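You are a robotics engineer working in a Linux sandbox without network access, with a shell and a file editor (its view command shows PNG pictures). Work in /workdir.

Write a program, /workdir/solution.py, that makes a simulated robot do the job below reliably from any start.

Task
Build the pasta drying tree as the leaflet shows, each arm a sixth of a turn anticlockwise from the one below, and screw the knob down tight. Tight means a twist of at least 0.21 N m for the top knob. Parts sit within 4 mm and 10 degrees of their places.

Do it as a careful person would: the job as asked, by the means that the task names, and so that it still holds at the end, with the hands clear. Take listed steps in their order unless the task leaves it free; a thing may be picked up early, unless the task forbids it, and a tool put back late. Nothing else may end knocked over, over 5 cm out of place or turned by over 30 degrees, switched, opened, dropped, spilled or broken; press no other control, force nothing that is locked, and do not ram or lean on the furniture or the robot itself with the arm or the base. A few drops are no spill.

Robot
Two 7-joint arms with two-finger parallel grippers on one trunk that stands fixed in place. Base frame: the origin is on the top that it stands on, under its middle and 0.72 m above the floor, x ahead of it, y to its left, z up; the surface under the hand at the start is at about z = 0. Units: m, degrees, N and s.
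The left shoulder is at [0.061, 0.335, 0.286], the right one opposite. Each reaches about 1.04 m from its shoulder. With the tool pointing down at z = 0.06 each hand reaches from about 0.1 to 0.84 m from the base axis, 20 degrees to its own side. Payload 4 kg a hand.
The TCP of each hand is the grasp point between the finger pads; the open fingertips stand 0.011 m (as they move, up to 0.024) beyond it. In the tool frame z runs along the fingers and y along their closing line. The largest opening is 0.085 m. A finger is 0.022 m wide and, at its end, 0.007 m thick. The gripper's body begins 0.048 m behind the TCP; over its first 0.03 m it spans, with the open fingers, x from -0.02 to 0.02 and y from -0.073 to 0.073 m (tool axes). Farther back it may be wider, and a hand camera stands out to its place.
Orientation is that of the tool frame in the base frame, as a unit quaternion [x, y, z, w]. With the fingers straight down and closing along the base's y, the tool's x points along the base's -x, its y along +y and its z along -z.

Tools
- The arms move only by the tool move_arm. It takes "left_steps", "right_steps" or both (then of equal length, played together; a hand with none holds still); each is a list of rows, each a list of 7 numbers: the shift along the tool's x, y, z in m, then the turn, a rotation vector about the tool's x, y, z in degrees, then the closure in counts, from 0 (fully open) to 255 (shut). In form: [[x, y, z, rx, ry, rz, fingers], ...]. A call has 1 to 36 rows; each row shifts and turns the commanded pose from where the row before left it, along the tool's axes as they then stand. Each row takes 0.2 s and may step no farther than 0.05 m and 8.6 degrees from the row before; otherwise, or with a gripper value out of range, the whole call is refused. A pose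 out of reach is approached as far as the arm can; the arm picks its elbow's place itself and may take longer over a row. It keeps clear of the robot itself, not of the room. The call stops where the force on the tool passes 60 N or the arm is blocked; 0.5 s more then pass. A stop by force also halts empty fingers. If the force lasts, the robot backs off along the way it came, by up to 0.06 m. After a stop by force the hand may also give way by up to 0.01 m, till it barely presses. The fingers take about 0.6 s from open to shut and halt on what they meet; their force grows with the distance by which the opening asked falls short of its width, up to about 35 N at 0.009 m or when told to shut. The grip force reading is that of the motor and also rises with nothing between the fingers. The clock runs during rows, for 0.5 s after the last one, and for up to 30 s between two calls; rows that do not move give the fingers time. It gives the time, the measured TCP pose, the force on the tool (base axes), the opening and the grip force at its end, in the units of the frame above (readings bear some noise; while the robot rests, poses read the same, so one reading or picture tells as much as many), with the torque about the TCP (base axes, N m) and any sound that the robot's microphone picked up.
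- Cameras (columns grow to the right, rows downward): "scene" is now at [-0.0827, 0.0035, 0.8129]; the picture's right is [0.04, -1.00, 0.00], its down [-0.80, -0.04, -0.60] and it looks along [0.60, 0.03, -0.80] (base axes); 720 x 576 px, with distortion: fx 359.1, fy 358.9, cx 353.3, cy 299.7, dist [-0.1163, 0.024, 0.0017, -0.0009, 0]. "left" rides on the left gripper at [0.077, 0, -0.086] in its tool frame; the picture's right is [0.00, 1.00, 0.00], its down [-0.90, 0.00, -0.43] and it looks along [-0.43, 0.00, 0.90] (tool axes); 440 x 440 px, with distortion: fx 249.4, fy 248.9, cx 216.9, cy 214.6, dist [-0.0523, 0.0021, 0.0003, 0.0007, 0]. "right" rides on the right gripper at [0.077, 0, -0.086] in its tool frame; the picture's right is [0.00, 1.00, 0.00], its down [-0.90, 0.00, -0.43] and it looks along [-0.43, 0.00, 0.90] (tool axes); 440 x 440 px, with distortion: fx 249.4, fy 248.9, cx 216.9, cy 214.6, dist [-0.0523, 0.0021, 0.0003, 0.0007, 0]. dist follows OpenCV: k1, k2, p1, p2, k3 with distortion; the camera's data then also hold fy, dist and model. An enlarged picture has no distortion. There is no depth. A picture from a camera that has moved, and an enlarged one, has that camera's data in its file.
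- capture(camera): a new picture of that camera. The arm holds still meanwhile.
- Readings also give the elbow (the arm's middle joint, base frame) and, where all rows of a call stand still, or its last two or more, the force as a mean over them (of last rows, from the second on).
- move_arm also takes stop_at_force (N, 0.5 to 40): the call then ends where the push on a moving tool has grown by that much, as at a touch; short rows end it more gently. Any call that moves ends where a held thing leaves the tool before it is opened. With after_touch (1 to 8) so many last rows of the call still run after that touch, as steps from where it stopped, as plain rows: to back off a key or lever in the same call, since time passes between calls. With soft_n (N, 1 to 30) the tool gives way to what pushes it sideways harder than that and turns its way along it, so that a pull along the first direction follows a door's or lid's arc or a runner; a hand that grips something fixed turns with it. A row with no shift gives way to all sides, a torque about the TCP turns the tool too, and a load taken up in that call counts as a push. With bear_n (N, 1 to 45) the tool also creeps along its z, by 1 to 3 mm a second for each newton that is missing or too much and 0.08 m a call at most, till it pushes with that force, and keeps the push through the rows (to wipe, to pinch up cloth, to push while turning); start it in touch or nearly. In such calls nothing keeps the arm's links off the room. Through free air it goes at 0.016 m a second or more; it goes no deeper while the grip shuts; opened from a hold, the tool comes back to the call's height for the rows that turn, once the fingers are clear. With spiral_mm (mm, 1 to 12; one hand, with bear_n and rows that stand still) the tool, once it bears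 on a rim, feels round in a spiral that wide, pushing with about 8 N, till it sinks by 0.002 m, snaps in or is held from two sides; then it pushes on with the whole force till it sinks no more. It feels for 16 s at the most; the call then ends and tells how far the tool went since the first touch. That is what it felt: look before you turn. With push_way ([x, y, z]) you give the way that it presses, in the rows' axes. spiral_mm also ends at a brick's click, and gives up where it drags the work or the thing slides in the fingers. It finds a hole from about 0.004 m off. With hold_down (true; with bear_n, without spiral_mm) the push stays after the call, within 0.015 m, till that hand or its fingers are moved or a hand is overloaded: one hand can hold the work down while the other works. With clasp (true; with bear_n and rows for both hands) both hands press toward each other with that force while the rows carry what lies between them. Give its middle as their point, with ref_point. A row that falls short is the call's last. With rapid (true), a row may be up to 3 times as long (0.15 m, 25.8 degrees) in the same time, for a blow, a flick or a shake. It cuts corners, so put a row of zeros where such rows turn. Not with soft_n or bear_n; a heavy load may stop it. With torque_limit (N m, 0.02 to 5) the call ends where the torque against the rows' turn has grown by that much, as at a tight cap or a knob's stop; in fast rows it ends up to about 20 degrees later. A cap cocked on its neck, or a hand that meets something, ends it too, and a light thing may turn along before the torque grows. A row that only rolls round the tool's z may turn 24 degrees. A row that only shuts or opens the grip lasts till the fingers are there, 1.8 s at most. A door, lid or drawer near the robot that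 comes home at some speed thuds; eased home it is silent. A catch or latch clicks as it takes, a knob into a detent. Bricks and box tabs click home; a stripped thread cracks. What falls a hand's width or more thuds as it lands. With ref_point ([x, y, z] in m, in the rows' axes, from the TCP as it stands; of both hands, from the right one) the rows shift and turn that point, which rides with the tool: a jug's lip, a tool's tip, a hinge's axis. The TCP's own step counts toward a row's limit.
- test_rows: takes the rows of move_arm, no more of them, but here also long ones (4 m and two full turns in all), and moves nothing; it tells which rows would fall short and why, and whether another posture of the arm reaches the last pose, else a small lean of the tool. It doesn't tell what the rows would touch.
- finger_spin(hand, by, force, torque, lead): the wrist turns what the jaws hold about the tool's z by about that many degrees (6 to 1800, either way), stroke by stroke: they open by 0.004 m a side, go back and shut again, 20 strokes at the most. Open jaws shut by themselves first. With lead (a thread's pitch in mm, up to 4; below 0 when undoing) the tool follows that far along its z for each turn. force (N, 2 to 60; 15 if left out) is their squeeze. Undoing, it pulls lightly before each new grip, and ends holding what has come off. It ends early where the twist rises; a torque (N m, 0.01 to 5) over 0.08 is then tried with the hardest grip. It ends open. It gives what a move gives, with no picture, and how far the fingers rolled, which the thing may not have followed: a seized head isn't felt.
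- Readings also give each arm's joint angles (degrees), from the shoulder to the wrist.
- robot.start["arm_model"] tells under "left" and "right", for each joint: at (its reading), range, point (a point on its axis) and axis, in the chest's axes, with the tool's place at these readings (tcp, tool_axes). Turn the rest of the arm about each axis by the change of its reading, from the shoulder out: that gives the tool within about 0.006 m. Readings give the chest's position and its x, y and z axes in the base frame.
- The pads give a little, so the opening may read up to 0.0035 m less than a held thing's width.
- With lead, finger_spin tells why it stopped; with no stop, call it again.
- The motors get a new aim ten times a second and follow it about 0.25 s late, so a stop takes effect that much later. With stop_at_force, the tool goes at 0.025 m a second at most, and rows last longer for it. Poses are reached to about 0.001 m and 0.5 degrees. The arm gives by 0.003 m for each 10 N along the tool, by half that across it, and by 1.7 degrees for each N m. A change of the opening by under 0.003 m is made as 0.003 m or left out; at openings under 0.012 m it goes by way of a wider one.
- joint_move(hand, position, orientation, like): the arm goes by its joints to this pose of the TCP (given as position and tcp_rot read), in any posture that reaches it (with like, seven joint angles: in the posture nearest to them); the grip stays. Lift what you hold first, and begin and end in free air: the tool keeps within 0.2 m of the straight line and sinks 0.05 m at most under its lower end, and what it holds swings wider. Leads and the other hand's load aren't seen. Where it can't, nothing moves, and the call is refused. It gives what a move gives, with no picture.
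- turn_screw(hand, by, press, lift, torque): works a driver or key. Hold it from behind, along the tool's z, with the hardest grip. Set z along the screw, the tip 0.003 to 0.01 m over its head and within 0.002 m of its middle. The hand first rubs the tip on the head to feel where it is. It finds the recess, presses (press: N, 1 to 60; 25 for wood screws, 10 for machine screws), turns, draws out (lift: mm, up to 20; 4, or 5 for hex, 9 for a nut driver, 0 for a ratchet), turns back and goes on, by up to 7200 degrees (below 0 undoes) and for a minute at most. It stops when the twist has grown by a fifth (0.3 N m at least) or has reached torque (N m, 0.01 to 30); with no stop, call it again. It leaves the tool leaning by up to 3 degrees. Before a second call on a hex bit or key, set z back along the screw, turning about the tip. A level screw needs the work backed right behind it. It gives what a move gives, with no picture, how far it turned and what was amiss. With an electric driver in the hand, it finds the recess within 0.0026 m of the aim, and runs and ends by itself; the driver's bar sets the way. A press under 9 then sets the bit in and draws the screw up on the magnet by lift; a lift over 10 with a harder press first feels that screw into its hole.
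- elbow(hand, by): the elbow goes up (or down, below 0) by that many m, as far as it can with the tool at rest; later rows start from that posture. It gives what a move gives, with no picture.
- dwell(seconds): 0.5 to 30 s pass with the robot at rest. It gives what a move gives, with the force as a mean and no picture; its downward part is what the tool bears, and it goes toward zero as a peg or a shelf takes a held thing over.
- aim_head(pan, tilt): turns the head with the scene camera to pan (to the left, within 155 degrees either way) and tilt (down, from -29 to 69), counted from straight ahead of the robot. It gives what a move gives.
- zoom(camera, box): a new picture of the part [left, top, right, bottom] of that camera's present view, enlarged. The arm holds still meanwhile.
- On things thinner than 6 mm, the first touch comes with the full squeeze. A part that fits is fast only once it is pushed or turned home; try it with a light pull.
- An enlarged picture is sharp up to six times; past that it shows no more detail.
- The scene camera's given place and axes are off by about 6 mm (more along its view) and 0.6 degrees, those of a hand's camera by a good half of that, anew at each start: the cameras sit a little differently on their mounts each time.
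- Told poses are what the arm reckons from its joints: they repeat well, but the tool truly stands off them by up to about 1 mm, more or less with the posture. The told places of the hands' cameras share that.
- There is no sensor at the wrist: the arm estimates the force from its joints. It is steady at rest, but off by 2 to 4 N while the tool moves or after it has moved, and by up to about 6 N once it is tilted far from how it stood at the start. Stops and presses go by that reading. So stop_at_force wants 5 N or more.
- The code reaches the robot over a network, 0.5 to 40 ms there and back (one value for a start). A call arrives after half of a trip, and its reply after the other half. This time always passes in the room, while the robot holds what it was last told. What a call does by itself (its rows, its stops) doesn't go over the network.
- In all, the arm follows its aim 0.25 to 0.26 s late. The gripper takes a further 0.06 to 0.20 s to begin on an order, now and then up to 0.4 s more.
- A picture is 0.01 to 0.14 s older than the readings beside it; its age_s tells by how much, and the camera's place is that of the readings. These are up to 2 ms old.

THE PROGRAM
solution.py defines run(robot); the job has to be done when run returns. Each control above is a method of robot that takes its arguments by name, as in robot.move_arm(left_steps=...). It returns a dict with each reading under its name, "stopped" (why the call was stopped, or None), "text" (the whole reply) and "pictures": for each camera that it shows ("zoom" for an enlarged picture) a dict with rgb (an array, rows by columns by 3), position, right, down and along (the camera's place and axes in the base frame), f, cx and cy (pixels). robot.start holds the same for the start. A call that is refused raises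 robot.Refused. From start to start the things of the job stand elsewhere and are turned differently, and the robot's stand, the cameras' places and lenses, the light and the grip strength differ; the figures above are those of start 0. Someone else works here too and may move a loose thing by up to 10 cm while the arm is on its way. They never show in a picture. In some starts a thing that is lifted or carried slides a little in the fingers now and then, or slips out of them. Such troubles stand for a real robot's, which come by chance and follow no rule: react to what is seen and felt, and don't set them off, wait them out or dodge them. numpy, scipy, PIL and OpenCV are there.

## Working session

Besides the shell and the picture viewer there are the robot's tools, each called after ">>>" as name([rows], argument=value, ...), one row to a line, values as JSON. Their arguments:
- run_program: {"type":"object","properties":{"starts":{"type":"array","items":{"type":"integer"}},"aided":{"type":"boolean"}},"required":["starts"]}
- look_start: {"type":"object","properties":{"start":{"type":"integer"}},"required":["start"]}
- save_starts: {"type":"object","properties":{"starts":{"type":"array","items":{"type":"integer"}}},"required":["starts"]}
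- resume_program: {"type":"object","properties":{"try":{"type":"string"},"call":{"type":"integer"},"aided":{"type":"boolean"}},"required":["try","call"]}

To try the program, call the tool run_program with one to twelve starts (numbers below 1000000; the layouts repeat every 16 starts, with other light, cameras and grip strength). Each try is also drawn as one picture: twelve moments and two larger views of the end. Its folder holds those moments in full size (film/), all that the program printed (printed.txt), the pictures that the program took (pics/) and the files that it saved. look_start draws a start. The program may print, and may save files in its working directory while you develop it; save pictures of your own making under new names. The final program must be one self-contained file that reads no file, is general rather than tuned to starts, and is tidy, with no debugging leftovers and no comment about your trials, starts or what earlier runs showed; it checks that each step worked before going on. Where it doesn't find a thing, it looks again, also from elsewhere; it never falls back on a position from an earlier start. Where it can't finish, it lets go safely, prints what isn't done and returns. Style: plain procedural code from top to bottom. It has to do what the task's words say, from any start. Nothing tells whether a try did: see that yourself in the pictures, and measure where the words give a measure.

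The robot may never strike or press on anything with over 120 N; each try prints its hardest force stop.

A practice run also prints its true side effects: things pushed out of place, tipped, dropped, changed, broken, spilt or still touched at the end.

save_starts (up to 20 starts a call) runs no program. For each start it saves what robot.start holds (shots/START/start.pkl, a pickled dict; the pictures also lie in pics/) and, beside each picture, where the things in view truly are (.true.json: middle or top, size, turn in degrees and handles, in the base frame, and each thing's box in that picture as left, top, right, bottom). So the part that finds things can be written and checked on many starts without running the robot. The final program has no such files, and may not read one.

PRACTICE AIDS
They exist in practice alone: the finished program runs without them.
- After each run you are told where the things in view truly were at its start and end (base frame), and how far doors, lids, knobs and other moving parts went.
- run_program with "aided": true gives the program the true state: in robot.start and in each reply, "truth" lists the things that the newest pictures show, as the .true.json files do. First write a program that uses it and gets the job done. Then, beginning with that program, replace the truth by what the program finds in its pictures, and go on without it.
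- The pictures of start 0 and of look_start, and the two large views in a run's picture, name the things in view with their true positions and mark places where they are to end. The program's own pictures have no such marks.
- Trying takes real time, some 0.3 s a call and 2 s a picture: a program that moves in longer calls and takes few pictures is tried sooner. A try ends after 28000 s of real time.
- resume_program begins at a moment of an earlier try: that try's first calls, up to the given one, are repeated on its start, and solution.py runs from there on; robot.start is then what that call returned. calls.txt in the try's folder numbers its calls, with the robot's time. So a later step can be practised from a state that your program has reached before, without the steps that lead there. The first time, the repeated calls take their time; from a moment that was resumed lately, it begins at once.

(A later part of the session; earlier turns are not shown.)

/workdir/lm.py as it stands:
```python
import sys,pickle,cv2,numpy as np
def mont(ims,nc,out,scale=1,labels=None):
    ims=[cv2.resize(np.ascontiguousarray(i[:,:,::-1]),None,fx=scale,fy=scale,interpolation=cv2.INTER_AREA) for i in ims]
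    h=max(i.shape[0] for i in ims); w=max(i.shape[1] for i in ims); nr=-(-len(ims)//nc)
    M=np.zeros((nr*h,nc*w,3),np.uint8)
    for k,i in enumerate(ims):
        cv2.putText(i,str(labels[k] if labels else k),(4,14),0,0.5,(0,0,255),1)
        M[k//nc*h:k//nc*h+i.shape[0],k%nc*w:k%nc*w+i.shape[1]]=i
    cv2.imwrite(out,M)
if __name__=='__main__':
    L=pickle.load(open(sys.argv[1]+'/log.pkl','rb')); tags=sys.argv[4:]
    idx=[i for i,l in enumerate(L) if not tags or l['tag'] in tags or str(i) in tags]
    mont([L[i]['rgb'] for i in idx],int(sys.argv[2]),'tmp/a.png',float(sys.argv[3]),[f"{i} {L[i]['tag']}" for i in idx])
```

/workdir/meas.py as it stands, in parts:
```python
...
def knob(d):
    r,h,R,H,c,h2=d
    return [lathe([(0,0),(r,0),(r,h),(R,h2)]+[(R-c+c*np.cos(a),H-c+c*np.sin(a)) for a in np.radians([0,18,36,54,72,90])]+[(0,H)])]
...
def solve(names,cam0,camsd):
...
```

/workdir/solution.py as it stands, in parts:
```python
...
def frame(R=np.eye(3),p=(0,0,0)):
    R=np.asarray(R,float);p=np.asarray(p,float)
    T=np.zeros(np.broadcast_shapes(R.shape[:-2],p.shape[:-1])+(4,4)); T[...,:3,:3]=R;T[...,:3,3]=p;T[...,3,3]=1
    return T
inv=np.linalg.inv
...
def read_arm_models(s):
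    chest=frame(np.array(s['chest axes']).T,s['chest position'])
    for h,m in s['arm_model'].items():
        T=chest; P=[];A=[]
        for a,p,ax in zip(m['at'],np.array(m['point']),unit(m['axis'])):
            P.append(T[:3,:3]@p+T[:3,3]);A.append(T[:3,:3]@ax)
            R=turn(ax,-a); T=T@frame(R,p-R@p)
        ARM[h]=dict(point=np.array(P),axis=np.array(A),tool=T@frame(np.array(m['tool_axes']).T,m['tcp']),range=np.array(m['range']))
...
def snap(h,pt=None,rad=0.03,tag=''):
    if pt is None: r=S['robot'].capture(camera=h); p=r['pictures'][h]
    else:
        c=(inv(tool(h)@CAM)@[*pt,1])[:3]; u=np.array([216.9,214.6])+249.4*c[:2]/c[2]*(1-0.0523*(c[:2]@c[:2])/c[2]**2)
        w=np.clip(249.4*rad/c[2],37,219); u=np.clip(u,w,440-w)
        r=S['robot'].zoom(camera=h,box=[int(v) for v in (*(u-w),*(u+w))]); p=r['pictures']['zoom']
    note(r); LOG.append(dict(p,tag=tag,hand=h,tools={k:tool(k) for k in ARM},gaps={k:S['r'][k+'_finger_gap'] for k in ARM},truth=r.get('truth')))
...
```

View /workdir/tmp/a.png

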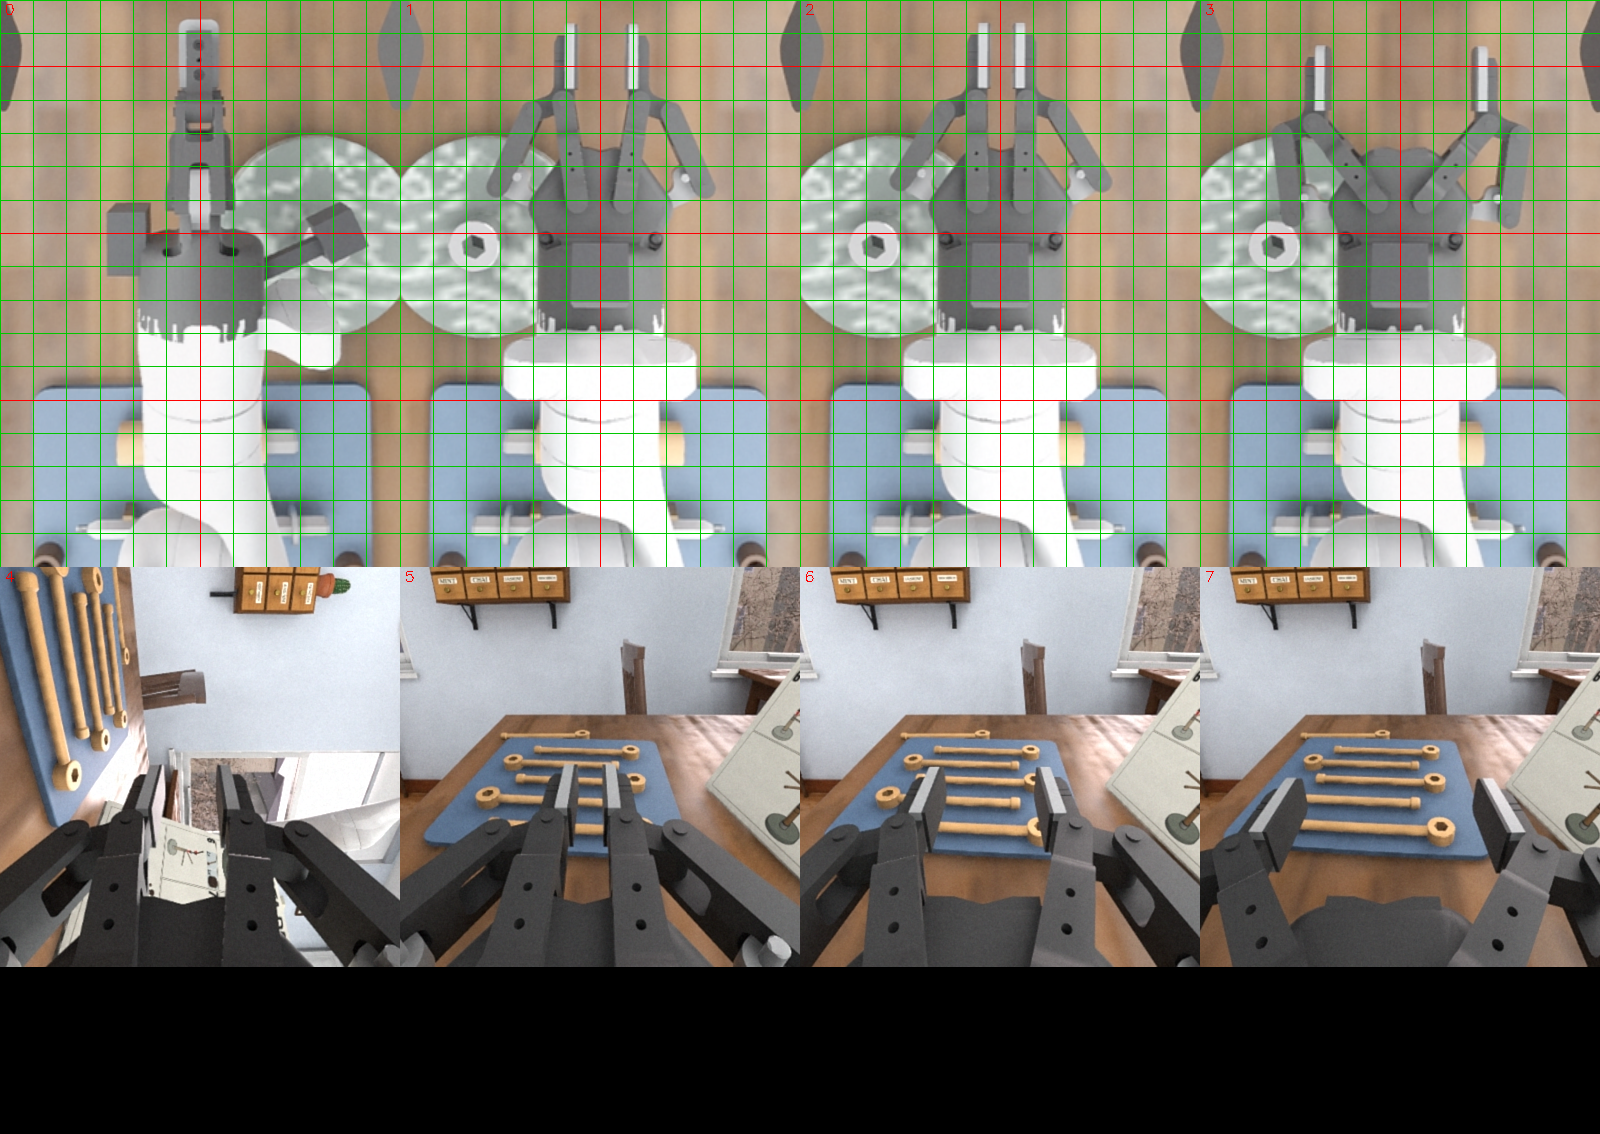

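```bash
cd /workdir; cat > src/a_base.py <<'EOF'
"""Builds the pasta drying tree: column, spindle, six arms with spacer rings between them, knob.

Poses are 4 x 4 matrices in the base frame. Lengths are in m and angles in degrees, but for the
outlines of parts and hands, which are in mm. A part's z is its axis, upward in the finished tree;
its x points to a corner of its hexagon, which on a drying arm is the way of the rod.
"""
import cv2
import numpy as np
from numpy.linalg import inv, norm
from scipy.optimize import least_squares
from scipy.spatial.distance import cdist
from scipy.spatial.transform import Rotation

X, Y, Z = np.eye(3)
HANDS = ("left", "right")
OTHER = {"left": "right", "right": "left"}

now = {}      # the robot and its latest readings
arms = {}     # for each hand: its arm's geometry, its camera, its grip and what it holds
world = {}    # the mats, the leaflet, the foot, the loose parts and the parts built in


class Setback(Exception):
    """A step did not work and has to be tried afresh."""


# ---------------------------------------------------------------- geometry

def unit(v):
    return v / np.maximum(norm(v, axis=-1, keepdims=True), 1e-12)


def wrap(angle, period=360):
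    return (angle + period / 2) % period - period / 2


def grid(*values):
    """All combinations of the values, as one flat array for each."""
    return [v.ravel() for v in np.meshgrid(*values, indexing="ij")]


def pose(rotation=np.eye(3), place=(0, 0, 0)):
    rotation, place = np.asarray(rotation, float), np.asarray(place, float)
    T = np.zeros(np.broadcast_shapes(rotation.shape[:-2], place.shape[:-1]) + (4, 4))
    T[..., :3, :3], T[..., :3, 3], T[..., 3, 3] = rotation, place, 1
    return T


def shift(x=0.0, y=0.0, z=0.0):
    return pose(place=np.stack(np.broadcast_arrays(x, y, z), -1))


def turn(axis, angle):
    a = np.radians(np.asarray(angle, float))[..., None, None]
    K = np.cross(np.eye(3), axis)
    return pose(np.eye(3) + np.sin(a) * K + (1 - np.cos(a)) * (K @ K))


def nudge(x):
    """The pose for a shift x[:3] and a rotation vector x[3:] in radians."""
    return pose(Rotation.from_rotvec(x[3:]).as_matrix(), x[:3])


def carry(T, points):
    return points @ np.swapaxes(T[..., :3, :3], -1, -2) + T[..., None, :3, 3]


def heading(T):
    return np.degrees(np.arctan2(T[..., 1, 0], T[..., 0, 0]))


def lean(T):
    return np.degrees(np.arccos(np.clip(T[..., 2, 2], -1, 1)))


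def apart(A, B):
    """The distance and the angle between two poses."""
    angle = np.degrees(Rotation.from_matrix(A[:3, :3].T @ B[:3, :3]).magnitude())
    return norm(A[:3, 3] - B[:3, 3]), angle


def upright(place, angle):
    return pose(place=place) @ turn(Z, angle)


def pointing(azimuth, tilt):
    """The tool tilted from straight down toward an azimuth; at a positive tilt its camera is on top."""
    return turn(Z, azimuth) @ turn(Y, -np.asarray(tilt, float)) @ turn(X, 180)


EOF
cat > src/b_shapes.py <<'EOF'
# ---------------------------------------------------------------- the shapes of the parts

def lathe(profile, sides=60, at=np.eye(4)):
    """A round or hexagonal surface from (radius, height) pairs; a profile that runs down is a hole.

    The first and the last stretch of the profile only give the faces that adjoin the surface.
    Each sample of its edges has a point, a direction and the normals of the two faces there.
    """
    r, z = np.array(profile, float).T / 1000
    half = np.pi / sides
    a = np.arange(sides) * 2 * half
    to_corner = np.stack([np.cos(a), np.sin(a), 0 * a], 1) / (np.cos(half) if sides == 6 else 1)
    to_face = np.stack([np.cos(a + half), np.sin(a + half), 0 * a], 1)
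    corner = r[:, None, None] * to_corner + z[:, None, None] * Z
    normal = unit(np.diff(z)[:, None, None] * to_face - np.diff(r)[:, None, None] * Z)
    lines = [(corner[i], np.roll(corner[i], -1, 0), normal[i - 1], normal[i]) for i in range(1, len(r) - 1)]
    lines += [(corner[i], corner[i + 1], np.roll(normal[i], 1, 0), normal[i])
              for i in range(1, len(r) - 2) if z[i] != z[i + 1]]
    samples = []
    for p, q, one, two in lines:
        length = norm(q[0] - p[0])
        count = max(1, round(length / (0.0012 if length < 0.03 else 0.0024)))
        samples += [np.stack([p + (k + 0.5) / count * (q - p), unit(q - p), one, two]) for k in range(count)]
    edges = np.concatenate(samples, 1) @ at[:3, :3].T
    edges[0] += at[:3, 3]
    hole = z[-1] < z[0]
    order = slice(-2, 0, -1) if hole else slice(1, -1)
    return dict(edges=edges, r=r[order], z=z[order], sides=sides, back=inv(at), hole=hole)


def hex_hole(radius, top, bottom, through=False):
    return lathe([(radius + 1, top), (radius, top), (radius, bottom), (radius + 1 if through else 0, bottom)], 6)


def hex_peg(radius):
    return lathe([(0, -26), (radius - 1.3, -26), (radius, -23), (radius, 0), (radius + 1, 0)], 6)


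KNOB_CAP = [(11 + 5 * np.cos(a), 33 + 5 * np.sin(a)) for a in np.radians(np.arange(0, 91, 18))]
SHAPES = {
    "foot": [lathe([(20, -27.5), (19, -27.5), (19, -0.8), (18.2, 0), (0, 0)]), hex_hole(8.25, 0, -27)],
    "column": [lathe([(0, 0), (15, 0), (15, 114.2), (14.2, 115), (0, 115)]), hex_peg(8), hex_hole(6.25, 115, 88)],
    "spindle": [lathe([(0, 0), (13, 0), (13, 4), (0, 4)]), hex_peg(6),
                lathe([(7, 4), (6, 4), (6, 158.3), (2.8, 166), (0, 166)], 6),
                lathe([(0, 166), (2.85, 166), (2.85, 174), (2.1, 175), (0, 175)], 18)],
    "arm": [lathe([(0, -7), (13.2, -7), (14, -6.2), (14, 6.2), (13.2, 7), (0, 7)]), hex_hole(6.35, 7, -7, True),
            lathe([(5, 12), (5, 13), (5, 147.5), (6.8, 149), (6.8, 157.5), (6.4, 158.9), (5.5, 159.7), (4.3, 160),
                   (0, 160)], 30, turn(Y, 90))],
    "ring": [lathe([(0, -7), (12.5, -7), (12.5, 7), (0, 7)]), lathe([(9, 7), (8.5, 7), (8.5, -7), (9, -7)], 48)],
    "knob": [lathe([(0, 0), (12.5, 0), (12.5, 24), (16, 24)] + KNOB_CAP + [(0, 38)])],
}
WIDTH = {"column": 0.030, "spindle": 0.012, "arm": 0.028, "ring": 0.025, "knob": 0.032}
SOCKET_TOP = 0.053    # the height of the foot's socket, where the column's shoulder rests
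STEPS = ([("column", 0.0), ("spindle", 0.115)]
         + [("ring" if k % 2 else "arm", 0.126 + 0.014 * k) for k in range(11)]
         + [("knob", 0.273)])    # the leaflet's order, with each part's height over the socket


def inside(shape, points):
    solid = np.zeros(points.shape[:-1], bool)
    for s in shape:
        x, y, z = np.moveaxis(carry(s["back"], points), -1, 0)
        r = np.maximum(abs(y), abs(y) / 2 + 0.866 * abs(x)) if s["sides"] == 6 else np.hypot(x, y)
        skin = -1e-4 if s["hole"] else 1e-4
        within = (r < np.interp(z, s["z"], s["r"]) - skin) & (z > s["z"][0] + skin) & (z < s["z"][-1] - skin)
        solid = solid & ~within if s["hole"] else solid | within
    return solid


def balls(points, radius):
    points = np.reshape(points, (-1, 3))
    return np.column_stack([points, np.broadcast_to(radius, len(points))])


def chain(start, end, radius, pitch):
    count = int(norm(np.subtract(end, start)) / pitch) + 2
    return balls(np.linspace(start, end, count), radius)


def hoop(radius, height, thickness, count):
    a = np.arange(count) * 2 * np.pi / count
    return balls(np.stack([radius * np.cos(a), radius * np.sin(a), height + 0 * a], 1), thickness)


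BULK = {    # each part as balls (x, y, z, radius), for keeping clear of it
    "foot": np.vstack([hoop(0.068, -0.04, 0.014, 24), hoop(0.04, -0.04, 0.016, 12), hoop(0.008, -0.01, 0.013, 6)]),
    "column": np.vstack([chain(0.008 * Z, 0.107 * Z, 0.016, 0.012), chain(-0.02 * Z, 0 * Z, 0.009, 0.01)]),
    "spindle": np.vstack([chain(-0.021 * Z, 0.169 * Z, 0.0072, 0.007), hoop(0.009, 0.002, 0.0045, 8)]),
    "arm": np.vstack([hoop(0.007, 0, 0.008, 6), chain(0.018 * X, 0.154 * X, 0.0065, 0.009)]),
    "ring": hoop(0.006, 0, 0.0078, 8),
    "knob": np.vstack([chain(0.009 * Z, 0.02 * Z, 0.0135, 0.01), hoop(0.008, 0.031, 0.0088, 8)]),
}


def bulk(kind, T):
    return balls(carry(T, BULK[kind][:, :3]), BULK[kind][:, 3])


EOF
cat > src/c_kin.py <<'EOF'
# ---------------------------------------------------------------- the robot's body

CAMERA = pose(np.array([[0, 1, 0], [-0.9026, 0, -0.4305], [-0.4305, 0, 0.9026]]).T, (0.077, 0, -0.086))
SHUT = 0.0
OPEN = 0.085


def note(reply):
    if "left_position" in reply:
        now["readings"] = reply
    return reply


def tool(hand):
    readings = now["readings"]
    return pose(Rotation.from_quat(readings[hand + "_tcp_rot"]).as_matrix(), readings[hand + "_position"])


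def joints(hand):
    return np.array(now["readings"][hand + "_joint angles"])


def opening(hand):
    return now["readings"][hand + "_finger_gap"]


def learn_arms(start):
    """Works out each arm's axes and tool with all of its joints at zero."""
    for hand in HANDS:
        model = start["arm_model"][hand]
        T = pose(np.array(start["chest axes"]).T, start["chest position"])
        points, axes = [], []
        for angle, point, axis in zip(model["at"], np.array(model["point"]), unit(np.array(model["axis"]))):
            points.append(T[:3, :3] @ point + T[:3, 3])
            axes.append(T[:3, :3] @ axis)
            T = T @ pose(place=point) @ turn(axis, -angle) @ pose(place=-point)
        arms[hand] = dict(points=np.array(points), axes=np.array(axes), limits=np.array(model["range"]),
                          tool=T @ pose(np.array(model["tool_axes"]).T, model["tcp"]),
                          mount=np.eye(4), asked=OPEN, load=None)


def forward(hand, q):
    """The tool's pose and the places of shoulder, elbow and wrist for joint angles q."""
    arm, T, places = arms[hand], np.eye(4), []
    for i, (point, axis) in enumerate(zip(arm["points"], arm["axes"])):
        if i % 2:
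            places.append(T[..., :3, :3] @ point + T[..., :3, 3])
        T = T @ (pose(place=point) @ turn(axis, q[..., i]) @ pose(place=-point))
    return T @ arm["tool"], np.stack(places, -2)


def euler_zyz(R, sign):
    return np.degrees([np.arctan2(sign * R[..., 1, 2], sign * R[..., 0, 2]),
                       sign * np.arccos(np.clip(R[..., 2, 2], -1, 1)),
                       np.arctan2(sign * R[..., 2, 1], -sign * R[..., 2, 0])])


def inverse(hand, T, swivel, flip):
    """Joint angles for a tool pose, with the elbow swivelled from straight up and the wrist bent one way."""
    arm = arms[hand]
    heights = arm["points"][:, 2]
    upper, fore = heights[3] - heights[1], heights[5] - heights[3]
    shoulder = np.array([*arm["points"][0, :2], heights[1]])
    reach = T[..., :3, 3] - (arm["tool"][2, 3] - heights[5]) * T[..., :3, 2] - shoulder
    length, way = norm(reach, axis=-1, keepdims=True), unit(reach)
    side = unit(np.cross(Z, way))
    angle = np.radians(swivel)[..., None]
    out = np.cross(way, side) * np.cos(angle) + side * np.sin(angle)
    cosine = np.clip((upper ** 2 + length ** 2 - fore ** 2) / (2 * upper * length), -1, 1)
    along, hinge = cosine * way + np.sqrt(1 - cosine ** 2) * out, np.cross(out, way)
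    R = np.stack([np.cross(hinge, along), hinge, along], -1)
    bend = np.degrees(np.arccos(np.clip((length[..., 0] ** 2 - upper ** 2 - fore ** 2) / (2 * upper * fore), -1, 1)))
    first = euler_zyz(R, np.where((along * way)[..., :2].sum(-1) < 0, -1, 1))
    wrist = np.swapaxes(R @ turn(Y, bend)[..., :3, :3], -1, -2) @ T[..., :3, :3] @ arm["tool"][:3, :3].T
    q = np.stack(np.broadcast_arrays(*first, bend, *euler_zyz(wrist, flip)), -1)
    return q * np.round(arm["axes"][:, 1] + arm["axes"][:, 2])


def spare(hand, q):
    """How far the joint nearest to an end of its range is from it."""
    low, high = arms[hand]["limits"].T
    return np.minimum(q - low, high - q).min(-1)


def fingertip(gap):
    """How far the fingertips stand beyond the TCP at an opening."""
    return np.sqrt(0.05715 ** 2 - (gap / 2 - 0.0049) ** 2) - 0.032


def hand_boxes(gap):
    """The hand in its tool frame as rounded boxes: middles, half sizes and radii."""
    w, tip = 500 * gap, 1000 * fingertip(gap)
    finger = [(-11, 11, w, w + 7, tip - 38, tip, 0),
              (-8, 8, w + 7, w + 14, tip - 38, tip - 7, 0),
              (-14, 14, w, w + 30, tip - 60, tip - 40, 1),
              (-19, 19, w, 66, -60, tip - 58, 1)]
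    body = [(-19, 19, -74, 74, -100, -50, 2),
            (0, 0, 0, 0, -260, -132, 42),
            (-55, -30, -18, 18, -124, -84, 3),
            (81, 81, -6, 6, -100, -100, 21),
            (30, 70, -10, 10, -125, -105, 3),
            (30, 80, -46, 46, -184, -152, 5)]
    boxes = np.array(finger + [(a, b, -d, -c, e, f, r) for a, b, c, d, e, f, r in finger] + body) / 1000
    low, high = boxes[:, 0:6:2], boxes[:, 1:6:2]
    return (low + high) / 2, (high - low) / 2, boxes[:, 6]


def hand_balls(gap, pitch):
    """Balls over the hand's boxes, no farther apart than pitch."""
    found = []
    for middle, half, radius in zip(*hand_boxes(gap)):
        steps = [np.linspace(-h, h, int(np.ceil(2 * h / pitch)) + 1) for h in half]
        found.append(balls(middle + np.stack(grid(*steps), 1), radius))
    return np.vstack(found)


LINK_RADII = np.array([0.065] * 8 + [0.055] * 5 + [0.06])


def link_points(places):
    shoulder, elbow, wrist = np.moveaxis(places[..., None, :, :], -2, 0)
    upper, fore = np.linspace(0, 1, 8)[:, None], np.linspace(0, 1, 7)[1:, None]
    return np.concatenate([shoulder + upper * (elbow - shoulder), elbow + fore * (wrist - elbow)], -2)


def arm_balls(hand, q, gap):
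    T, places = forward(hand, q)
    body = hand_balls(gap, 0.025)
    return np.vstack([balls(link_points(places), LINK_RADII), balls(carry(T, body[:, :3]), body[:, 3] + 0.004)])


EOF
cat > src/d_plan.py <<'EOF'
# ---------------------------------------------------------------- keeping clear

MAT_HALF = np.array([0.14, 0.13])
MAT_TOP = 0.008
SWIVELS, FLIPS = grid(np.arange(-75.0, 76, 15), [1, -1])


def over_mat(points):
    """How far inside the nearest mat's edge points lie; below zero outside."""
    depth = np.full(points.shape[:-1], -1.0)
    for T in world["mats"]:
        local = (points - T[:3, 3]) @ T[:3, :2]
        depth = np.maximum(depth, (MAT_HALF - abs(local)).min(-1))
    return depth


def ground(points):
    """The height to stay above: table and mats, and room for furniture behind and beside the work."""
    beyond = (points[..., 0] < -0.1) | (abs(points[..., 1] - world["middle"][1]) > 0.8)
    return np.where(beyond, 0.25, np.where(over_mat(points) > -0.002, MAT_TOP, 0.0))


def obstacles(without=None, tree=True):
    """All that stands on the table, as balls."""
    parts = [p for p in world["loose"] + (world["built"] if tree else []) if p is not without]
    return np.vstack([world["fixed"]] + [bulk(p["kind"], p["pose"]) for p in parts])


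def body_of(hand):
    """An arm as it stands now, with what it holds, as balls."""
    found, load = [arm_balls(hand, joints(hand), opening(hand))], arms[hand]["load"]
    if load:
        found.append(bulk(load["kind"], tool(hand) @ load["held"]))
    return np.vstack(found)


def load_of(hand):
    load = arms[hand]["load"]
    return bulk(load["kind"], load["held"]) if load else None


def hand_room(T, gap, things, load=None):
    """The free room round the hand, and round its load, at each of the tool poses T."""
    middle, half, radius = hand_boxes(gap)
    probes = hand_balls(gap, 1.0)
    if load is not None:
        probes = np.vstack([probes, load])
    points = carry(T, probes[:, :3])
    room = (points[..., 2] - probes[:, 3] - ground(points)).min(-1)
    for i, local in enumerate(carry(inv(T), things[:, :3])):
        near = norm(local + 0.1 * Z, axis=1) < 0.27 + things[:, 3]
        if room[i] > 0 and near.any():
            local, size = local[near], things[near, 3:]
            out = np.maximum(abs(local[:, None] - middle) - half, 0)
            room[i] = min(room[i], (np.sqrt((out * out).sum(2)) - radius - size).min())
            if load is not None:
                room[i] = min(room[i], (cdist(local, load[:, :3]) - load[:, 3] - size).min())
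    return room


def link_room(hand, places, things):
    """The free room round upper arm and forearm."""
    points = link_points(places)[..., 2:, :]
    room = (points[..., 2] - LINK_RADII[2:] - np.maximum(ground(points), 0.045)).min(-1)
    own = norm(things[:, :2] - arms[hand]["points"][0, :2], axis=1) < 0.002
    tall = things[(things[:, 2] + things[:, 3] > 0.045) & ~own]
    gaps = (cdist(points.reshape(-1, 3), tall[:, :3]) - tall[:, 3]).min(1).reshape(points.shape[:-1])
    return np.minimum(room, (gaps - LINK_RADII[2:]).min(-1))


def postures(hand, paths):
    """Joint angles for each path of tool poses in each posture, and how awkward they are."""
    q = inverse(hand, paths[:, None], SWIVELS[:, None], FLIPS[:, None])
    least = spare(hand, q).min(-1)
    straight = abs(q[..., 5]).min(-1)
    jump = abs(np.diff(q, axis=2)).max(axis=(2, 3), initial=0)
    cost = (np.maximum(28 - least, 0) / 8) ** 2 + (np.maximum(25 - straight, 0) / 8) ** 2 + (SWIVELS / 40) ** 2
    return q, np.where((least > 6) & (straight > 6) & (jump < 50), cost, np.inf)


def options(hand, paths, gap, things, margin, load=None, start=None):
    """For each path, the best posture in which the arm keeps clear, and its cost (inf for none).

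    The hand has to keep a margin at each pose of the path; the way from start adds to the cost.
    """
    q, cost = postures(hand, paths)
    if start is not None:
        cost = cost + abs(q[:, :, 0] - start).max(-1) / 70
    for i in np.flatnonzero(np.isfinite(cost).any(1)):
        if (hand_room(paths[i], gap, things, load) < margin).any():
            cost[i] = np.inf
            continue
        some = np.flatnonzero(np.isfinite(cost[i]))
        room = link_room(hand, forward(hand, q[i, some])[1], things).min(1)
        cost[i, some] += np.where(room > 0.01, np.maximum(0.05 - room, 0) * 60, np.inf)
    best = cost.argmin(1)
    rows = np.arange(len(paths))
    return q[rows, best], cost[rows, best]


def exact(hand, q, T):
    """The joint angles near q that put the tool at T."""
    def error(x):
        miss = inv(T) @ forward(hand, x)[0]
        return np.concatenate([miss[:3, 3], 0.2 * Rotation.from_matrix(miss[:3, :3]).as_rotvec(), 2e-5 * (x - q)])
    return least_squares(error, q, max_nfev=8).x


def way_room(hand, a, b, things):
    """The free room at close steps along the straight way in joint angles from a to b."""
    sweep = abs(b - a) @ [0.8, 0.8, 0.6, 0.6, 0.4, 0.4, 0.15]
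    T, places = forward(hand, np.linspace(a, b, int(np.radians(sweep) / 0.025) + 2))
    return np.minimum(link_room(hand, places, things) + 0.01, hand_room(T, opening(hand), things, load_of(hand)))


def find_way(hand, goal, things):
    """Joint angles to pass on the way to goal, found by growing a tree from each end; None if none."""
    start = joints(hand)
    ends = min(way_room(hand, q, q, things).min() for q in (start, goal))
    margin = min(0.02, ends - 0.003)

    def clear(a, b):
        return way_room(hand, a, b, things).min() >= margin

    if clear(start, goal):
        return [start, goal]
    random = np.random.default_rng(0)
    low, high = arms[hand]["limits"].T
    trees = [[[start]], [[goal]]]
    for trial in range(400):
        share = random.uniform()
        spread = np.array([30, 25, 30, 25, 30, 30, 30]) * min(0.5 + trial / 60, 2)
        via = start + share * (goal - start) + random.normal(size=7) * spread + [0, -12, 0, -8, 0, 0, 0]
        via = np.clip(via, low + 10, high - 10)
        if way_room(hand, via, via, things).min() < margin + 0.01:
            continue
        reached = []
        for tree in trees:
            nearest = min(tree, key=lambda way: norm(way[-1] - via))
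            if clear(nearest[-1], via):
                tree.append(nearest + [via])
                reached.append(tree[-1])
        if len(reached) == 2:
            way, short = reached[0] + reached[1][-2::-1], [start]
            i = 0
            while i < len(way) - 1:
                i = next(j for j in range(len(way) - 1, i, -1) if j == i + 1 or clear(way[i], way[j]))
                short.append(way[i])
            return short
    return None


# ---------------------------------------------------------------- moving

def counts(gap):
    return float(np.clip(255 * (1 - gap / OPEN), 0, 255))


def set_fingers(hand, gap):
    arms[hand]["asked"] = gap
    note(now["robot"].move_arm(**{hand + "_steps": [[0] * 6 + [counts(gap)]]}))


def glide(hand, goal, step=0.04, **how):
    """Moves the tool straight to goal; tells why the move was stopped, if it was."""
    start = tool(hand)
    R, way = start[:3, :3], goal[:3, 3] - start[:3, 3]
    spin = Rotation.from_matrix(R.T @ goal[:3, :3]).as_rotvec()
    count = int(np.clip(np.ceil(max(norm(way) / step, np.degrees(norm(spin)) / 7)), 1, 36))
    rows = []
    for _ in range(count):
        rows.append([*(R.T @ way / count).tolist(), *np.degrees(spin / count).tolist(), counts(arms[hand]["asked"])])
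        R = R @ Rotation.from_rotvec(spin / count).as_matrix()
    return note(now["robot"].move_arm(**{hand + "_steps": rows}, **how))["stopped"]


def settle(hand, goal):
    """Moves the tool to goal through free air and corrects what it misses it by."""
    for _ in range(4):
        if glide(hand, goal):
            raise Setback("the hand met something")
        distance, angle = apart(tool(hand), goal)
        if distance < 0.0003 and angle < 0.3:
            break


def swing(hand, a, b):
    """Goes from joint angles a to b, in pieces over which the tool's way is nearly straight."""
    T = forward(hand, np.linspace(a, b, 9))[0]
    places = T[:, :3, 3]
    bulge = norm(places - np.linspace(places[0], places[-1], 9), axis=1).max()
    if bulge > 0.12 or places[:, 2].min() < min(places[0, 2], places[-1, 2]) - 0.03:
        swing(hand, a, (a + b) / 2)
        swing(hand, (a + b) / 2, b)
        return
    try:
        reply = note(now["robot"].joint_move(hand=hand, position=places[-1].tolist(), like=b.tolist(),
                                             orientation=Rotation.from_matrix(T[-1, :3, :3]).as_quat().tolist()))
    except now["robot"].Refused as refusal:
        raise Setback(f"a move was refused ({refusal})")
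    if reply["stopped"]:
        raise Setback(f"a move was stopped ({reply['stopped']})")


def make_way(hand, keep_out):
    """Moves an empty hand aside if its arm is near any of the balls keep_out."""
    def room(q):
        body = arm_balls(hand, q, opening(hand))[3:]
        return (cdist(body[:, :3], keep_out[:, :3]) - body[:, 3:] - keep_out[:, 3]).min()

    if arms[hand]["load"] or room(joints(hand)) > 0.04:
        return
    shoulder = arms[hand]["points"][1]
    outward = np.sign(shoulder[1])
    bearing, reach, height, azimuth = grid(outward * np.arange(-20, 81, 20), [0.36, 0.48], [0.26, 0.4], [0, 90, 180, 270])
    places = turn(Z, bearing)[:, :3, 0] * reach[:, None] + shoulder * [1, 1, 0] + height[:, None] * Z
    paths = (pose(place=places) @ pointing(azimuth, 0))[:, None]
    things = np.vstack([obstacles(), body_of(OTHER[hand])])
    q, cost = options(hand, paths, opening(hand), things, 0.04, start=joints(hand))
    for i in np.argsort(cost)[:np.isfinite(cost).sum()]:
        way = find_way(hand, q[i, 0], things) if room(q[i, 0]) > 0.06 else None
        if way:
            for a, b in zip(way, way[1:]):
                swing(hand, a, b)
            return


def travel(hand, goal, q):
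    """Brings the tool to goal; q holds the joint angles there and on the path that is to follow."""
    target = exact(hand, q[0], goal)
    way = find_way(hand, target, obstacles()) or [target]
    swept = [x for a, b in zip(way, way[1:]) for x in np.linspace(a, b, 6)] + list(q)
    keep_out = [arm_balls(hand, x, opening(hand))[3:] for x in swept]
    if arms[hand]["load"]:
        keep_out += [bulk(arms[hand]["load"]["kind"], forward(hand, x)[0] @ arms[hand]["load"]["held"]) for x in swept]
    make_way(OTHER[hand], np.vstack(keep_out))
    way = find_way(hand, target, np.vstack([obstacles(), body_of(OTHER[hand])]))
    if not way:
        raise Setback("no clear way for the arm")
    for a, b in zip(way, way[1:]):
        swing(hand, a, b)


EOF
cat > src/e_vision.py <<'EOF'
# ---------------------------------------------------------------- pictures

def sample(image, pixels, outside=0):
    return cv2.remap(image, pixels.astype(np.float32), None, cv2.INTER_LINEAR, borderValue=(outside,) * 3)


def make_view(picture, hand=None):
    """A picture with its gradients, its camera's corrected pose and the hands that may hide things."""
    smooth = cv2.GaussianBlur(picture["rgb"].astype(np.float32), (0, 0), 1.1)
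    axes = np.array([picture["right"], picture["down"], picture["along"]]).T
    told = pose(Rotation.from_matrix(axes).as_matrix(), picture["position"])
    return dict(rgb=picture["rgb"], smooth=smooth, hand=hand, told=told,
                pose=told @ arms[hand]["mount"] if hand else told,
                f=picture["f"], centre=np.array([picture["cx"], picture["cy"]]),
                gradient=[cv2.Sobel(smooth, cv2.CV_32F, *d, scale=1 / 8) for d in ((1, 0), (0, 1))],
                hands=[(tool(h), opening(h)) for h in HANDS])


def project(view, points):
    c = carry(inv(view["pose"]), points)
    return c[..., :2] / np.maximum(c[..., 2:], 1e-3) * view["f"] + view["centre"]


def zoom(camera, box):
    picture = note(now["robot"].zoom(camera=camera, box=[int(v) for v in box]))["pictures"]["zoom"]
    return make_view(picture, camera if camera in HANDS else None)


def close_up(hand, point, radius):
    """An enlarged picture from a hand's camera of all within radius of a point."""
    lens = now["robot"].start["pictures"][hand]
    size = lens["rgb"].shape[0]
    c = carry(inv(tool(hand) @ CAMERA @ arms[hand]["mount"]), point[None])[0]
    slope = c[:2] / max(c[2], 0.02)
    middle = slope * (1 + lens["dist"][0] * min(slope @ slope, 2)) * lens["f"] + [lens["cx"], lens["cy"]]
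    half = np.clip(lens["f"] * radius / max(c[2], 0.02), size / 12, size / 2 - 1)
    middle = np.clip(middle, half, size - half)
    return zoom(hand, [*(middle - half), *(middle + half)])


def unhidden(view, points):
    """Which points are inside the picture and not behind a hand."""
    pixels = project(view, points)
    seen = ((pixels > 3) & (pixels < np.array(view["rgb"].shape[1::-1]) - 4)).all(1)
    for T, gap in view["hands"]:
        middle, half, radius = (v[:10] for v in hand_boxes(gap))
        eye = carry(inv(T), view["pose"][None, :3, 3])[0]
        ray = (carry(inv(T), points) - eye)[:, None] + 1e-9
        size = half + radius[:, None] + 0.0007
        one, two = (middle - size - eye) / ray, (middle + size - eye) / ray
        enter, leave = np.minimum(one, two).max(2), np.maximum(one, two).min(2)
        seen &= ~((enter < leave) & (enter < 1) & (enter > 0.1)).any(1)
    return seen


# ---------------------------------------------------------------- fitting shapes to edges

def outline(view, shape, T, most=500):
    """Points and directions, in the part's frame, of the edges that a view shows of a shape at T."""
    eye = (inv(T) @ view["pose"])[:3, 3]
    points, ways, one, two = np.concatenate([s["edges"] for s in shape], 1)
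    sight = eye - points
    front, also = np.einsum("ij,ij->i", sight, one) > 0, np.einsum("ij,ij->i", sight, two) > 0
    keep = np.flatnonzero((front != also) | (front & (np.einsum("ij,ij->i", one, two) < 0.92)))
    keep = keep[unhidden(view, carry(T, points[keep]))]
    keep = keep[np.linspace(0, len(keep) - 1, min(len(keep), most)).astype(int)]
    rays = points[keep, None] + unit(sight[keep])[:, None] * np.linspace(0.018, 0.22, 20)[:, None] ** 2
    keep = keep[~inside(shape, rays).any(1)]
    return points[keep], ways[keep]


def edge_normals(view, T, points, ways):
    pixels = project(view, carry(T, points))
    return pixels, unit(project(view, carry(T, points + 1e-4 * ways)) - pixels)[:, ::-1] * [1, -1]


def nearest_edges(view, pixels, normals, reach):
    """How far across each model edge the likeliest edge of the picture lies, and how clear it is."""
    steps = np.arange(-np.ceil(2 * reach) - 2, np.ceil(2 * reach) + 3)
    gx, gy = (sample(g, pixels[:, None] + steps[:, None] * normals[:, None]) for g in view["gradient"])
    nx, ny = normals.T[:, :, None, None]
    across = norm(gx * nx + gy * ny, axis=2)
    clean = np.maximum(across - norm(gx * ny - gy * nx, axis=2), 0)[:, 1:-1]
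    before, here, after = across[:, :-2], across[:, 1:-1], across[:, 2:]
    strength = np.where((here > before) & (here >= after), clean ** 2 / (clean ** 2 + 2.0 ** 2), 0)
    offset = steps[1:-1] + 0.5 * (before - after) / np.minimum(before - 2 * here + after, -1e-6)
    best = (strength * np.exp(-0.5 * (steps[1:-1] / reach) ** 2)).argmax(1)
    rows = np.arange(len(pixels))
    return offset[rows, best] * (strength[rows, best] > 0), strength[rows, best]


def fit(views, shape, T, give, prior=None, reach=4.0):
    """Refines a pose until the shape's edges lie on the pictures' edges; gives it with a score up to 1.

    give: how far the pose may stray from prior, across and along its axis (m), in tilt and spin (degrees).
    """
    prior = T if prior is None else prior
    across, along, tilt, spin = give
    stiffness = 1 / np.array([across, across, along, *np.radians([tilt, tilt, spin])]) ** 2
    score = 0.0
    for width in [*np.geomspace(reach, 1.2, 6), 1.2, 1.2]:
        off = inv(prior) @ T
        H = np.diag(stiffness)
        g = -stiffness * np.concatenate([off[:3, 3], Rotation.from_matrix(off[:3, :3]).as_rotvec()])
        hits = []
        for view in views:
            points, ways = outline(view, shape, T)
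            if len(points) < 12:
                continue
            pixels, normals = edge_normals(view, T, points, ways)
            offset, strength = nearest_edges(view, pixels, normals, width)
            M = inv(view["pose"]) @ T
            c = carry(M, points)
            slope = np.column_stack([normals, -(normals * c[:, :2]).sum(1) / c[:, 2]]) * view["f"] / c[:, 2:]
            slope = slope @ M[:3, :3]
            J = np.hstack([slope, np.cross(points, slope)])
            weight = strength / (1 + (2 * offset / width) ** 2) / width ** 2
            H += J.T @ (J * weight[:, None])
            g += J.T @ (weight * offset)
            hits.append(strength * np.exp(-0.5 * offset ** 2))
        if not hits:
            return T, 0.0
        T = T @ nudge(np.linalg.solve(H, g))
        score = np.concatenate(hits).mean()
    return T, score


def edge_maps(view, scale):
    """How clear an edge of each of eight directions is at each pixel of the picture made smaller."""
    key = ("edges", scale)
    if key not in view:
        small = cv2.resize(view["rgb"].astype(np.float32), None, fx=1 / scale, fy=1 / scale, interpolation=cv2.INTER_AREA)
        small = cv2.GaussianBlur(small, (0, 0), 0.8)
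        gx, gy = (cv2.Sobel(small, cv2.CV_32F, *d, scale=1 / 8) for d in ((1, 0), (0, 1)))
        across = np.array([norm(gx * np.cos(a) + gy * np.sin(a), axis=2) for a in np.arange(8) * np.pi / 8])
        clean = np.maximum(across - 1.5 * np.roll(across, 4, 0), 0)
        view[key] = np.array([cv2.GaussianBlur(c / (c + 4), (0, 0), 0.7) for c in clean], np.float32)
    return view[key]


def search(views, shape, guesses, radius, give, tries=4):
    """Slides each guessed pose across the first view by up to radius, then fits the best few."""
    view = views[0]
    depth = carry(inv(view["pose"]), guesses[:1, :3, 3])[0, 2]
    scale = int(np.clip(round(0.0005 * view["f"] / max(depth, 0.02)), 1, 4))
    maps = edge_maps(view, scale)
    span = int(min(radius * view["f"] / max(depth, 0.02) / scale, 120)) + 1
    maps = np.pad(maps, ((0, 0), (span, span), (span, span)))
    ranked = []
    for T in guesses:
        points, ways = outline(view, shape, T, 220)
        if len(points) < 12:
            continue
        pixels, normals = edge_normals(view, T, points, ways)
        bins = np.round(np.arctan2(normals[:, 1], normals[:, 0]) * 8 / np.pi).astype(int) % 8
        votes = np.zeros((2 * span + 1, 2 * span + 1), np.float32)
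        for b, (u, v) in zip(bins, ((pixels + 0.5) / scale).astype(int)):
            votes += maps[b, v:v + 2 * span + 1, u:u + 2 * span + 1]
        v, u = np.unravel_index(votes.argmax(), votes.shape)
        distance = carry(inv(view["pose"]) @ T, points)[:, 2].mean()
        slide = view["pose"][:3, :2] @ [u - span, v - span] * scale * distance / view["f"]
        ranked.append((votes.max() / (len(points) + 10), pose(place=slide) @ T))
    ranked.sort(key=lambda r: -r[0])
    fits = [fit(views, shape, T, give, reach=1.5 + scale) for _, T in ranked[:tries]]
    return max(fits, key=lambda f: f[1], default=(guesses[0], 0.0))


EOF
cat > src/dev.py <<'EOF'
# ======== development aids
import pickle, time
np.set_printoptions(precision=4, suppress=True, linewidth=200)
LOG = []
_zoom = zoom
def zoom(camera, box):
    v = _zoom(camera, box); v['id'] = len(LOG)
    LOG.append({k: v[k] for k in ('rgb', 'hand', 'told', 'pose', 'f', 'centre', 'hands')}); LOG[-1].update(fits=[], time=now['readings']['time'], truth=now.get('truth'))
    return v
_note = note
def note(reply):
    if reply.get('truth'): now['truth'] = reply['truth']
    now['calls'] = now.get('calls', -1) + 1
    return _note(reply)
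def kind_of(shape):
    return next((k for k, s in SHAPES.items() if s is shape), None)
_search = search
def search(views, shape, guesses, radius, give, tries=4):
    T, s = _search(views, shape, guesses, radius, give, tries)
    for v in views:
        if 'id' in v: LOG[v['id']]['fits'].append(dict(kind=kind_of(shape), T=T, score=s, guesses=guesses, radius=radius, give=give, views=[w.get('id') for w in views]))
    return T, s
def say(hand, tag=''):
    r = now['readings']
    extra = [l for l in r['text'].split('\n') if not l.startswith(('left_', 'right_', 'chest', 'head', 'time', 'left joints', 'right joints'))]
    print(f"  [{now['calls']}] {r['time']}", tag, hand, r[hand + '_position'], 'F', r[hand + '_force'], 'M', r[hand + '_torque'], 'gap', r[hand + '_finger_gap'], r[hand + '_grip_force'], r['stopped'], extra or '')
def show(T):
    return '%s lean %.1f head %.1f' % ((T[:3, 3] * 1000).round(1), lean(T), heading(T))
def save():
    pickle.dump(LOG, open('log.pkl', 'wb'))
EOF
cat > lv.py <<'EOF'
# view logged pictures with fits: lv.py run cols scale ids...
import sys,pickle
src=''.join(open('src/'+f).read() for f in ('a_base.py','b_shapes.py','c_kin.py','d_plan.py','e_vision.py')); exec(src)
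from lm import mont
def restore(l):
    v=dict(l); sm=cv2.GaussianBlur(l['rgb'].astype(np.float32),(0,0),1.1); v['smooth']=sm
    v['gradient']=[cv2.Sobel(sm,cv2.CV_32F,*d,scale=1/8) for d in ((1,0),(0,1))]; return v
def draw(v,kind,T,im,col=(255,0,0)):
    p,t=outline(v,SHAPES[kind],T,350)
    for u in project(v,carry(T,p)): cv2.circle(im,tuple(np.round(u*16).astype(int)),11,col,-1,cv2.LINE_AA,4)
if __name__=='__main__':
    L=pickle.load(open(sys.argv[1]+'/log.pkl','rb'))
    ids=[]
    for a in sys.argv[4:]:
        ids+=list(range(int(a.split(':')[0]),min(len(L),int(a.split(':')[1])))) if ':' in a else [int(a)%len(L)]
    ids=ids or range(len(L)); ims=[];lab=[]
    for i in ids:
        im=L[i]['rgb'].copy(); t=str(i)
        for k,f in enumerate(L[i]['fits']):
            if f['kind'] and (len(L[i]['fits'])<4 or f['score']>0.4): draw(L[i],f['kind'],f['T'],im,[(255,0,0),(0,255,0),(255,0,255)][k%3]); t+=' %s %.2f'%(f['kind'][:3],f['score'])
        ims.append(im); lab.append(t)
    mont(ims,int(sys.argv[2]),'tmp/a.png',float(sys.argv[3]),lab)
EOF
cat > src/e2.py <<'EOF'
LOOSE=(0.004,0.004,10,20)
def go(hand,paths,gap,margin,load=None,things=None):
    q,c=options(hand,paths,gap,obstacles() if things is None else things,margin,load,joints(hand))
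    i=c.argmin(); print('go',hand,i,c[i].round(1),np.isfinite(c).sum(),'of',len(c),q[i,0].round())
    if not np.isfinite(c[i]): raise Setback('none')
    travel(hand,paths[i,0],q[i]); return i
def stack(*Ts): return np.stack(np.broadcast_arrays(*Ts),-3).reshape(-1,len(Ts),4,4)
def stick(hand,kind,P,G,target,tkind,zoff):
    gap=WIDTH[kind]+0.016; set_fingers(hand,gap)
    go(hand,stack(P@G@shift(z=-0.08),P@G),gap,0.001)
    v=close_up(hand,(P@shift(z=0.02))[:3,3],0.06)
    P,s=search([v],SHAPES[kind],P@turn(Z,np.arange(-20,31,10)),0.004,LOOSE); print(kind,show(P),s,P[:3,0])
    G=turn(Z,-(np.degrees(np.arctan2(P[2,0],P[2,1]))-30))@G
    settle(hand,P@G@shift(z=-0.03)); glide(hand,P@G,stop_at_force=8); say(hand,'at')
    set_fingers(hand,SHUT); say(hand,'shut')
    held=inv(tool(hand))@P; arms[hand]['load']=dict(kind=kind,held=held)
    glide(hand,shift(z=0.09)@tool(hand)); say(hand,'lift')
    v=close_up(hand,(tool(hand)@held)[:3,3],0.045)
    T,s=search([v],SHAPES[kind],tool(hand)@held@turn(Z,np.arange(-30,30,7.5)),0.004,LOOSE)
    print('held moved',show(inv(held)@inv(tool(hand))@T),s); held=inv(tool(hand))@T
    goals=target@shift(z=zoff)@turn(Z,np.arange(0,360,60))
    i=go(hand,stack(shift(z=0.055)@goals@inv(held),goals@inv(held)),WIDTH[kind],0.005)
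    goal=goals[i]
    for k,h in enumerate((0.038,0.031)):
        settle(hand,shift(z=h)@goal@inv(held)); print('  miss',apart(tool(hand),shift(z=h)@goal@inv(held)))
        v=close_up(hand,(tool(hand)@held)[:3,3]-0.012*Z,0.042)
        T,s=search([v],SHAPES[kind],tool(hand)@held@turn(Z,np.arange(-10,11,10)),0.003,LOOSE)
        print('held moved',show(inv(held)@inv(tool(hand))@T),s); held=inv(tool(hand))@T
        t2,s=search([v],SHAPES[tkind],target[None],0.003,(0.002,0.001,0.5,5)); print('target',show(t2),s)
        goal=upright((t2@shift(z=zoff))[:3,3],heading(t2)+60*i)
    settle(hand,shift(z=0.028)@goal@inv(held)); say(hand,'above')
    for h in (0.02,0.008,-0.003):
        st=glide(hand,shift(z=h)@goal@inv(held),step=0.004,stop_at_force=12); say(hand,'down'); print('   ',show(inv(goal)@tool(hand)@held))
        if st: break
    glide(hand,tool(hand)); say(hand,'zero')
    v=close_up(hand,goal[:3,3],0.04)
    set_fingers(hand,gap); say(hand,'open'); arms[hand]['load']=None
    glide(hand,tool(hand)@shift(z=-0.07)); say(hand,'back')
    v=close_up(hand,(goal@shift(z=0.04))[:3,3],0.09)
    T,s=search([v],SHAPES[kind],goal[None],0.003,LOOSE); print('placed',show(inv(goal)@T),s)
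    world['built'].append(dict(kind=kind,pose=goal)); return goal
def setup(robot):
    now['robot']=robot; note(robot.start); learn_arms(robot.start)
    world.update(mats=[upright((.501,.405,0),0),upright((.536,-.191,0),-3)],middle=np.array([.5,.1,0]),loose=[],built=[])
    lf=[chain(*carry(upright((.207,.01,0),13),np.array([[x,-.2,z],[x,.2,z]])),0.025,0.03) for x,z in zip(np.linspace(.09,-.06,9),np.linspace(.01,.25,9))]
    world['fixed']=np.vstack(lf+[chain((0.06,y,0),(0.06,y,0.3),0.06,0.05) for y in (-.33,.33)]+[chain((0,0,0),(-.08,0,.85),0.06,0.05)])
    arms['left']['mount']=nudge(np.array([.0042,.0023,-.0043,*np.radians([-.06,-.06,-.04])]))
    arms['right']['mount']=nudge(np.array([-.0008,.0014,.0026,*np.radians([.1,.03,-.03])]))
def run(robot):
  try:
    setup(robot); foot=upright((.5937,.147,.0533),99.85); world['built'].append(dict(kind='foot',pose=foot))
    lying=turn(Y,-90)@turn(Z,30)
    def G(z,depth): return shift(z=z)@pointing(150,-70)@shift(z=-depth)
    col=stick('left','column',shift(.549,.311,.023)@lying,G(0.058,0.010),foot,'foot',0)
    sp=stick('left','spindle',shift(.5745,.38,.022)@lying,G(0.062,0.012),col,'column',0.115)
  finally: save()
EOF
cat > build.sh <<'EOF'
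#!/bin/bash
cd /workdir; cat src/a_base.py src/b_shapes.py src/c_kin.py src/d_plan.py src/e_vision.py "$@" > solution.py
EOF
chmod +x build.sh; ./build.sh src/dev.py src/e2.py; python3 - <<'EOF'
exec(open('/workdir/solution.py').read())
class R: start=pickle.load(open('/workdir/shots/0/start.pkl','rb'))
setup(R)
lying=turn(Y,-90)@turn(Z,30)
P=shift(.549,.311,.023)@lying
T=P@shift(z=.058)@pointing(150,-70)@shift(z=-.01); print(T, P[:3,:2])
for az in (30,210,-30,150):
    print(az,(P@pointing(az,-70))[:3,2])
t=time.time(); print(options('left',stack(T@shift(z=-.08),T),.046,obstacles(),0.001),time.time()-t)
EOF
```

```text
[[ 0.9397 -0.      0.342   0.4876]
 [-0.      1.      0.      0.311 ]
 [-0.342  -0.      0.9397  0.0136]
 [ 0.      0.      0.      1.    ]] [[ 0.    -0.   ]
 [ 0.5    0.866]
 [ 0.866 -0.5  ]]
30 [ 0.342  -0.8138 -0.4698]
210 [0.342  0.8138 0.4698]
-30 [ 0.342  -0.     -0.9397]
150 [0.342  0.     0.9397]
(array([[[ 31.3565, 148.3094,  50.4984,  34.3599,  82.6618, 136.2602, -26.1716],
        [ 39.0768, 137.8318,  45.6402,  56.7757,  74.8522, 129.733 , -41.0936]]]), array([inf])) 0.0005626678466796875
```

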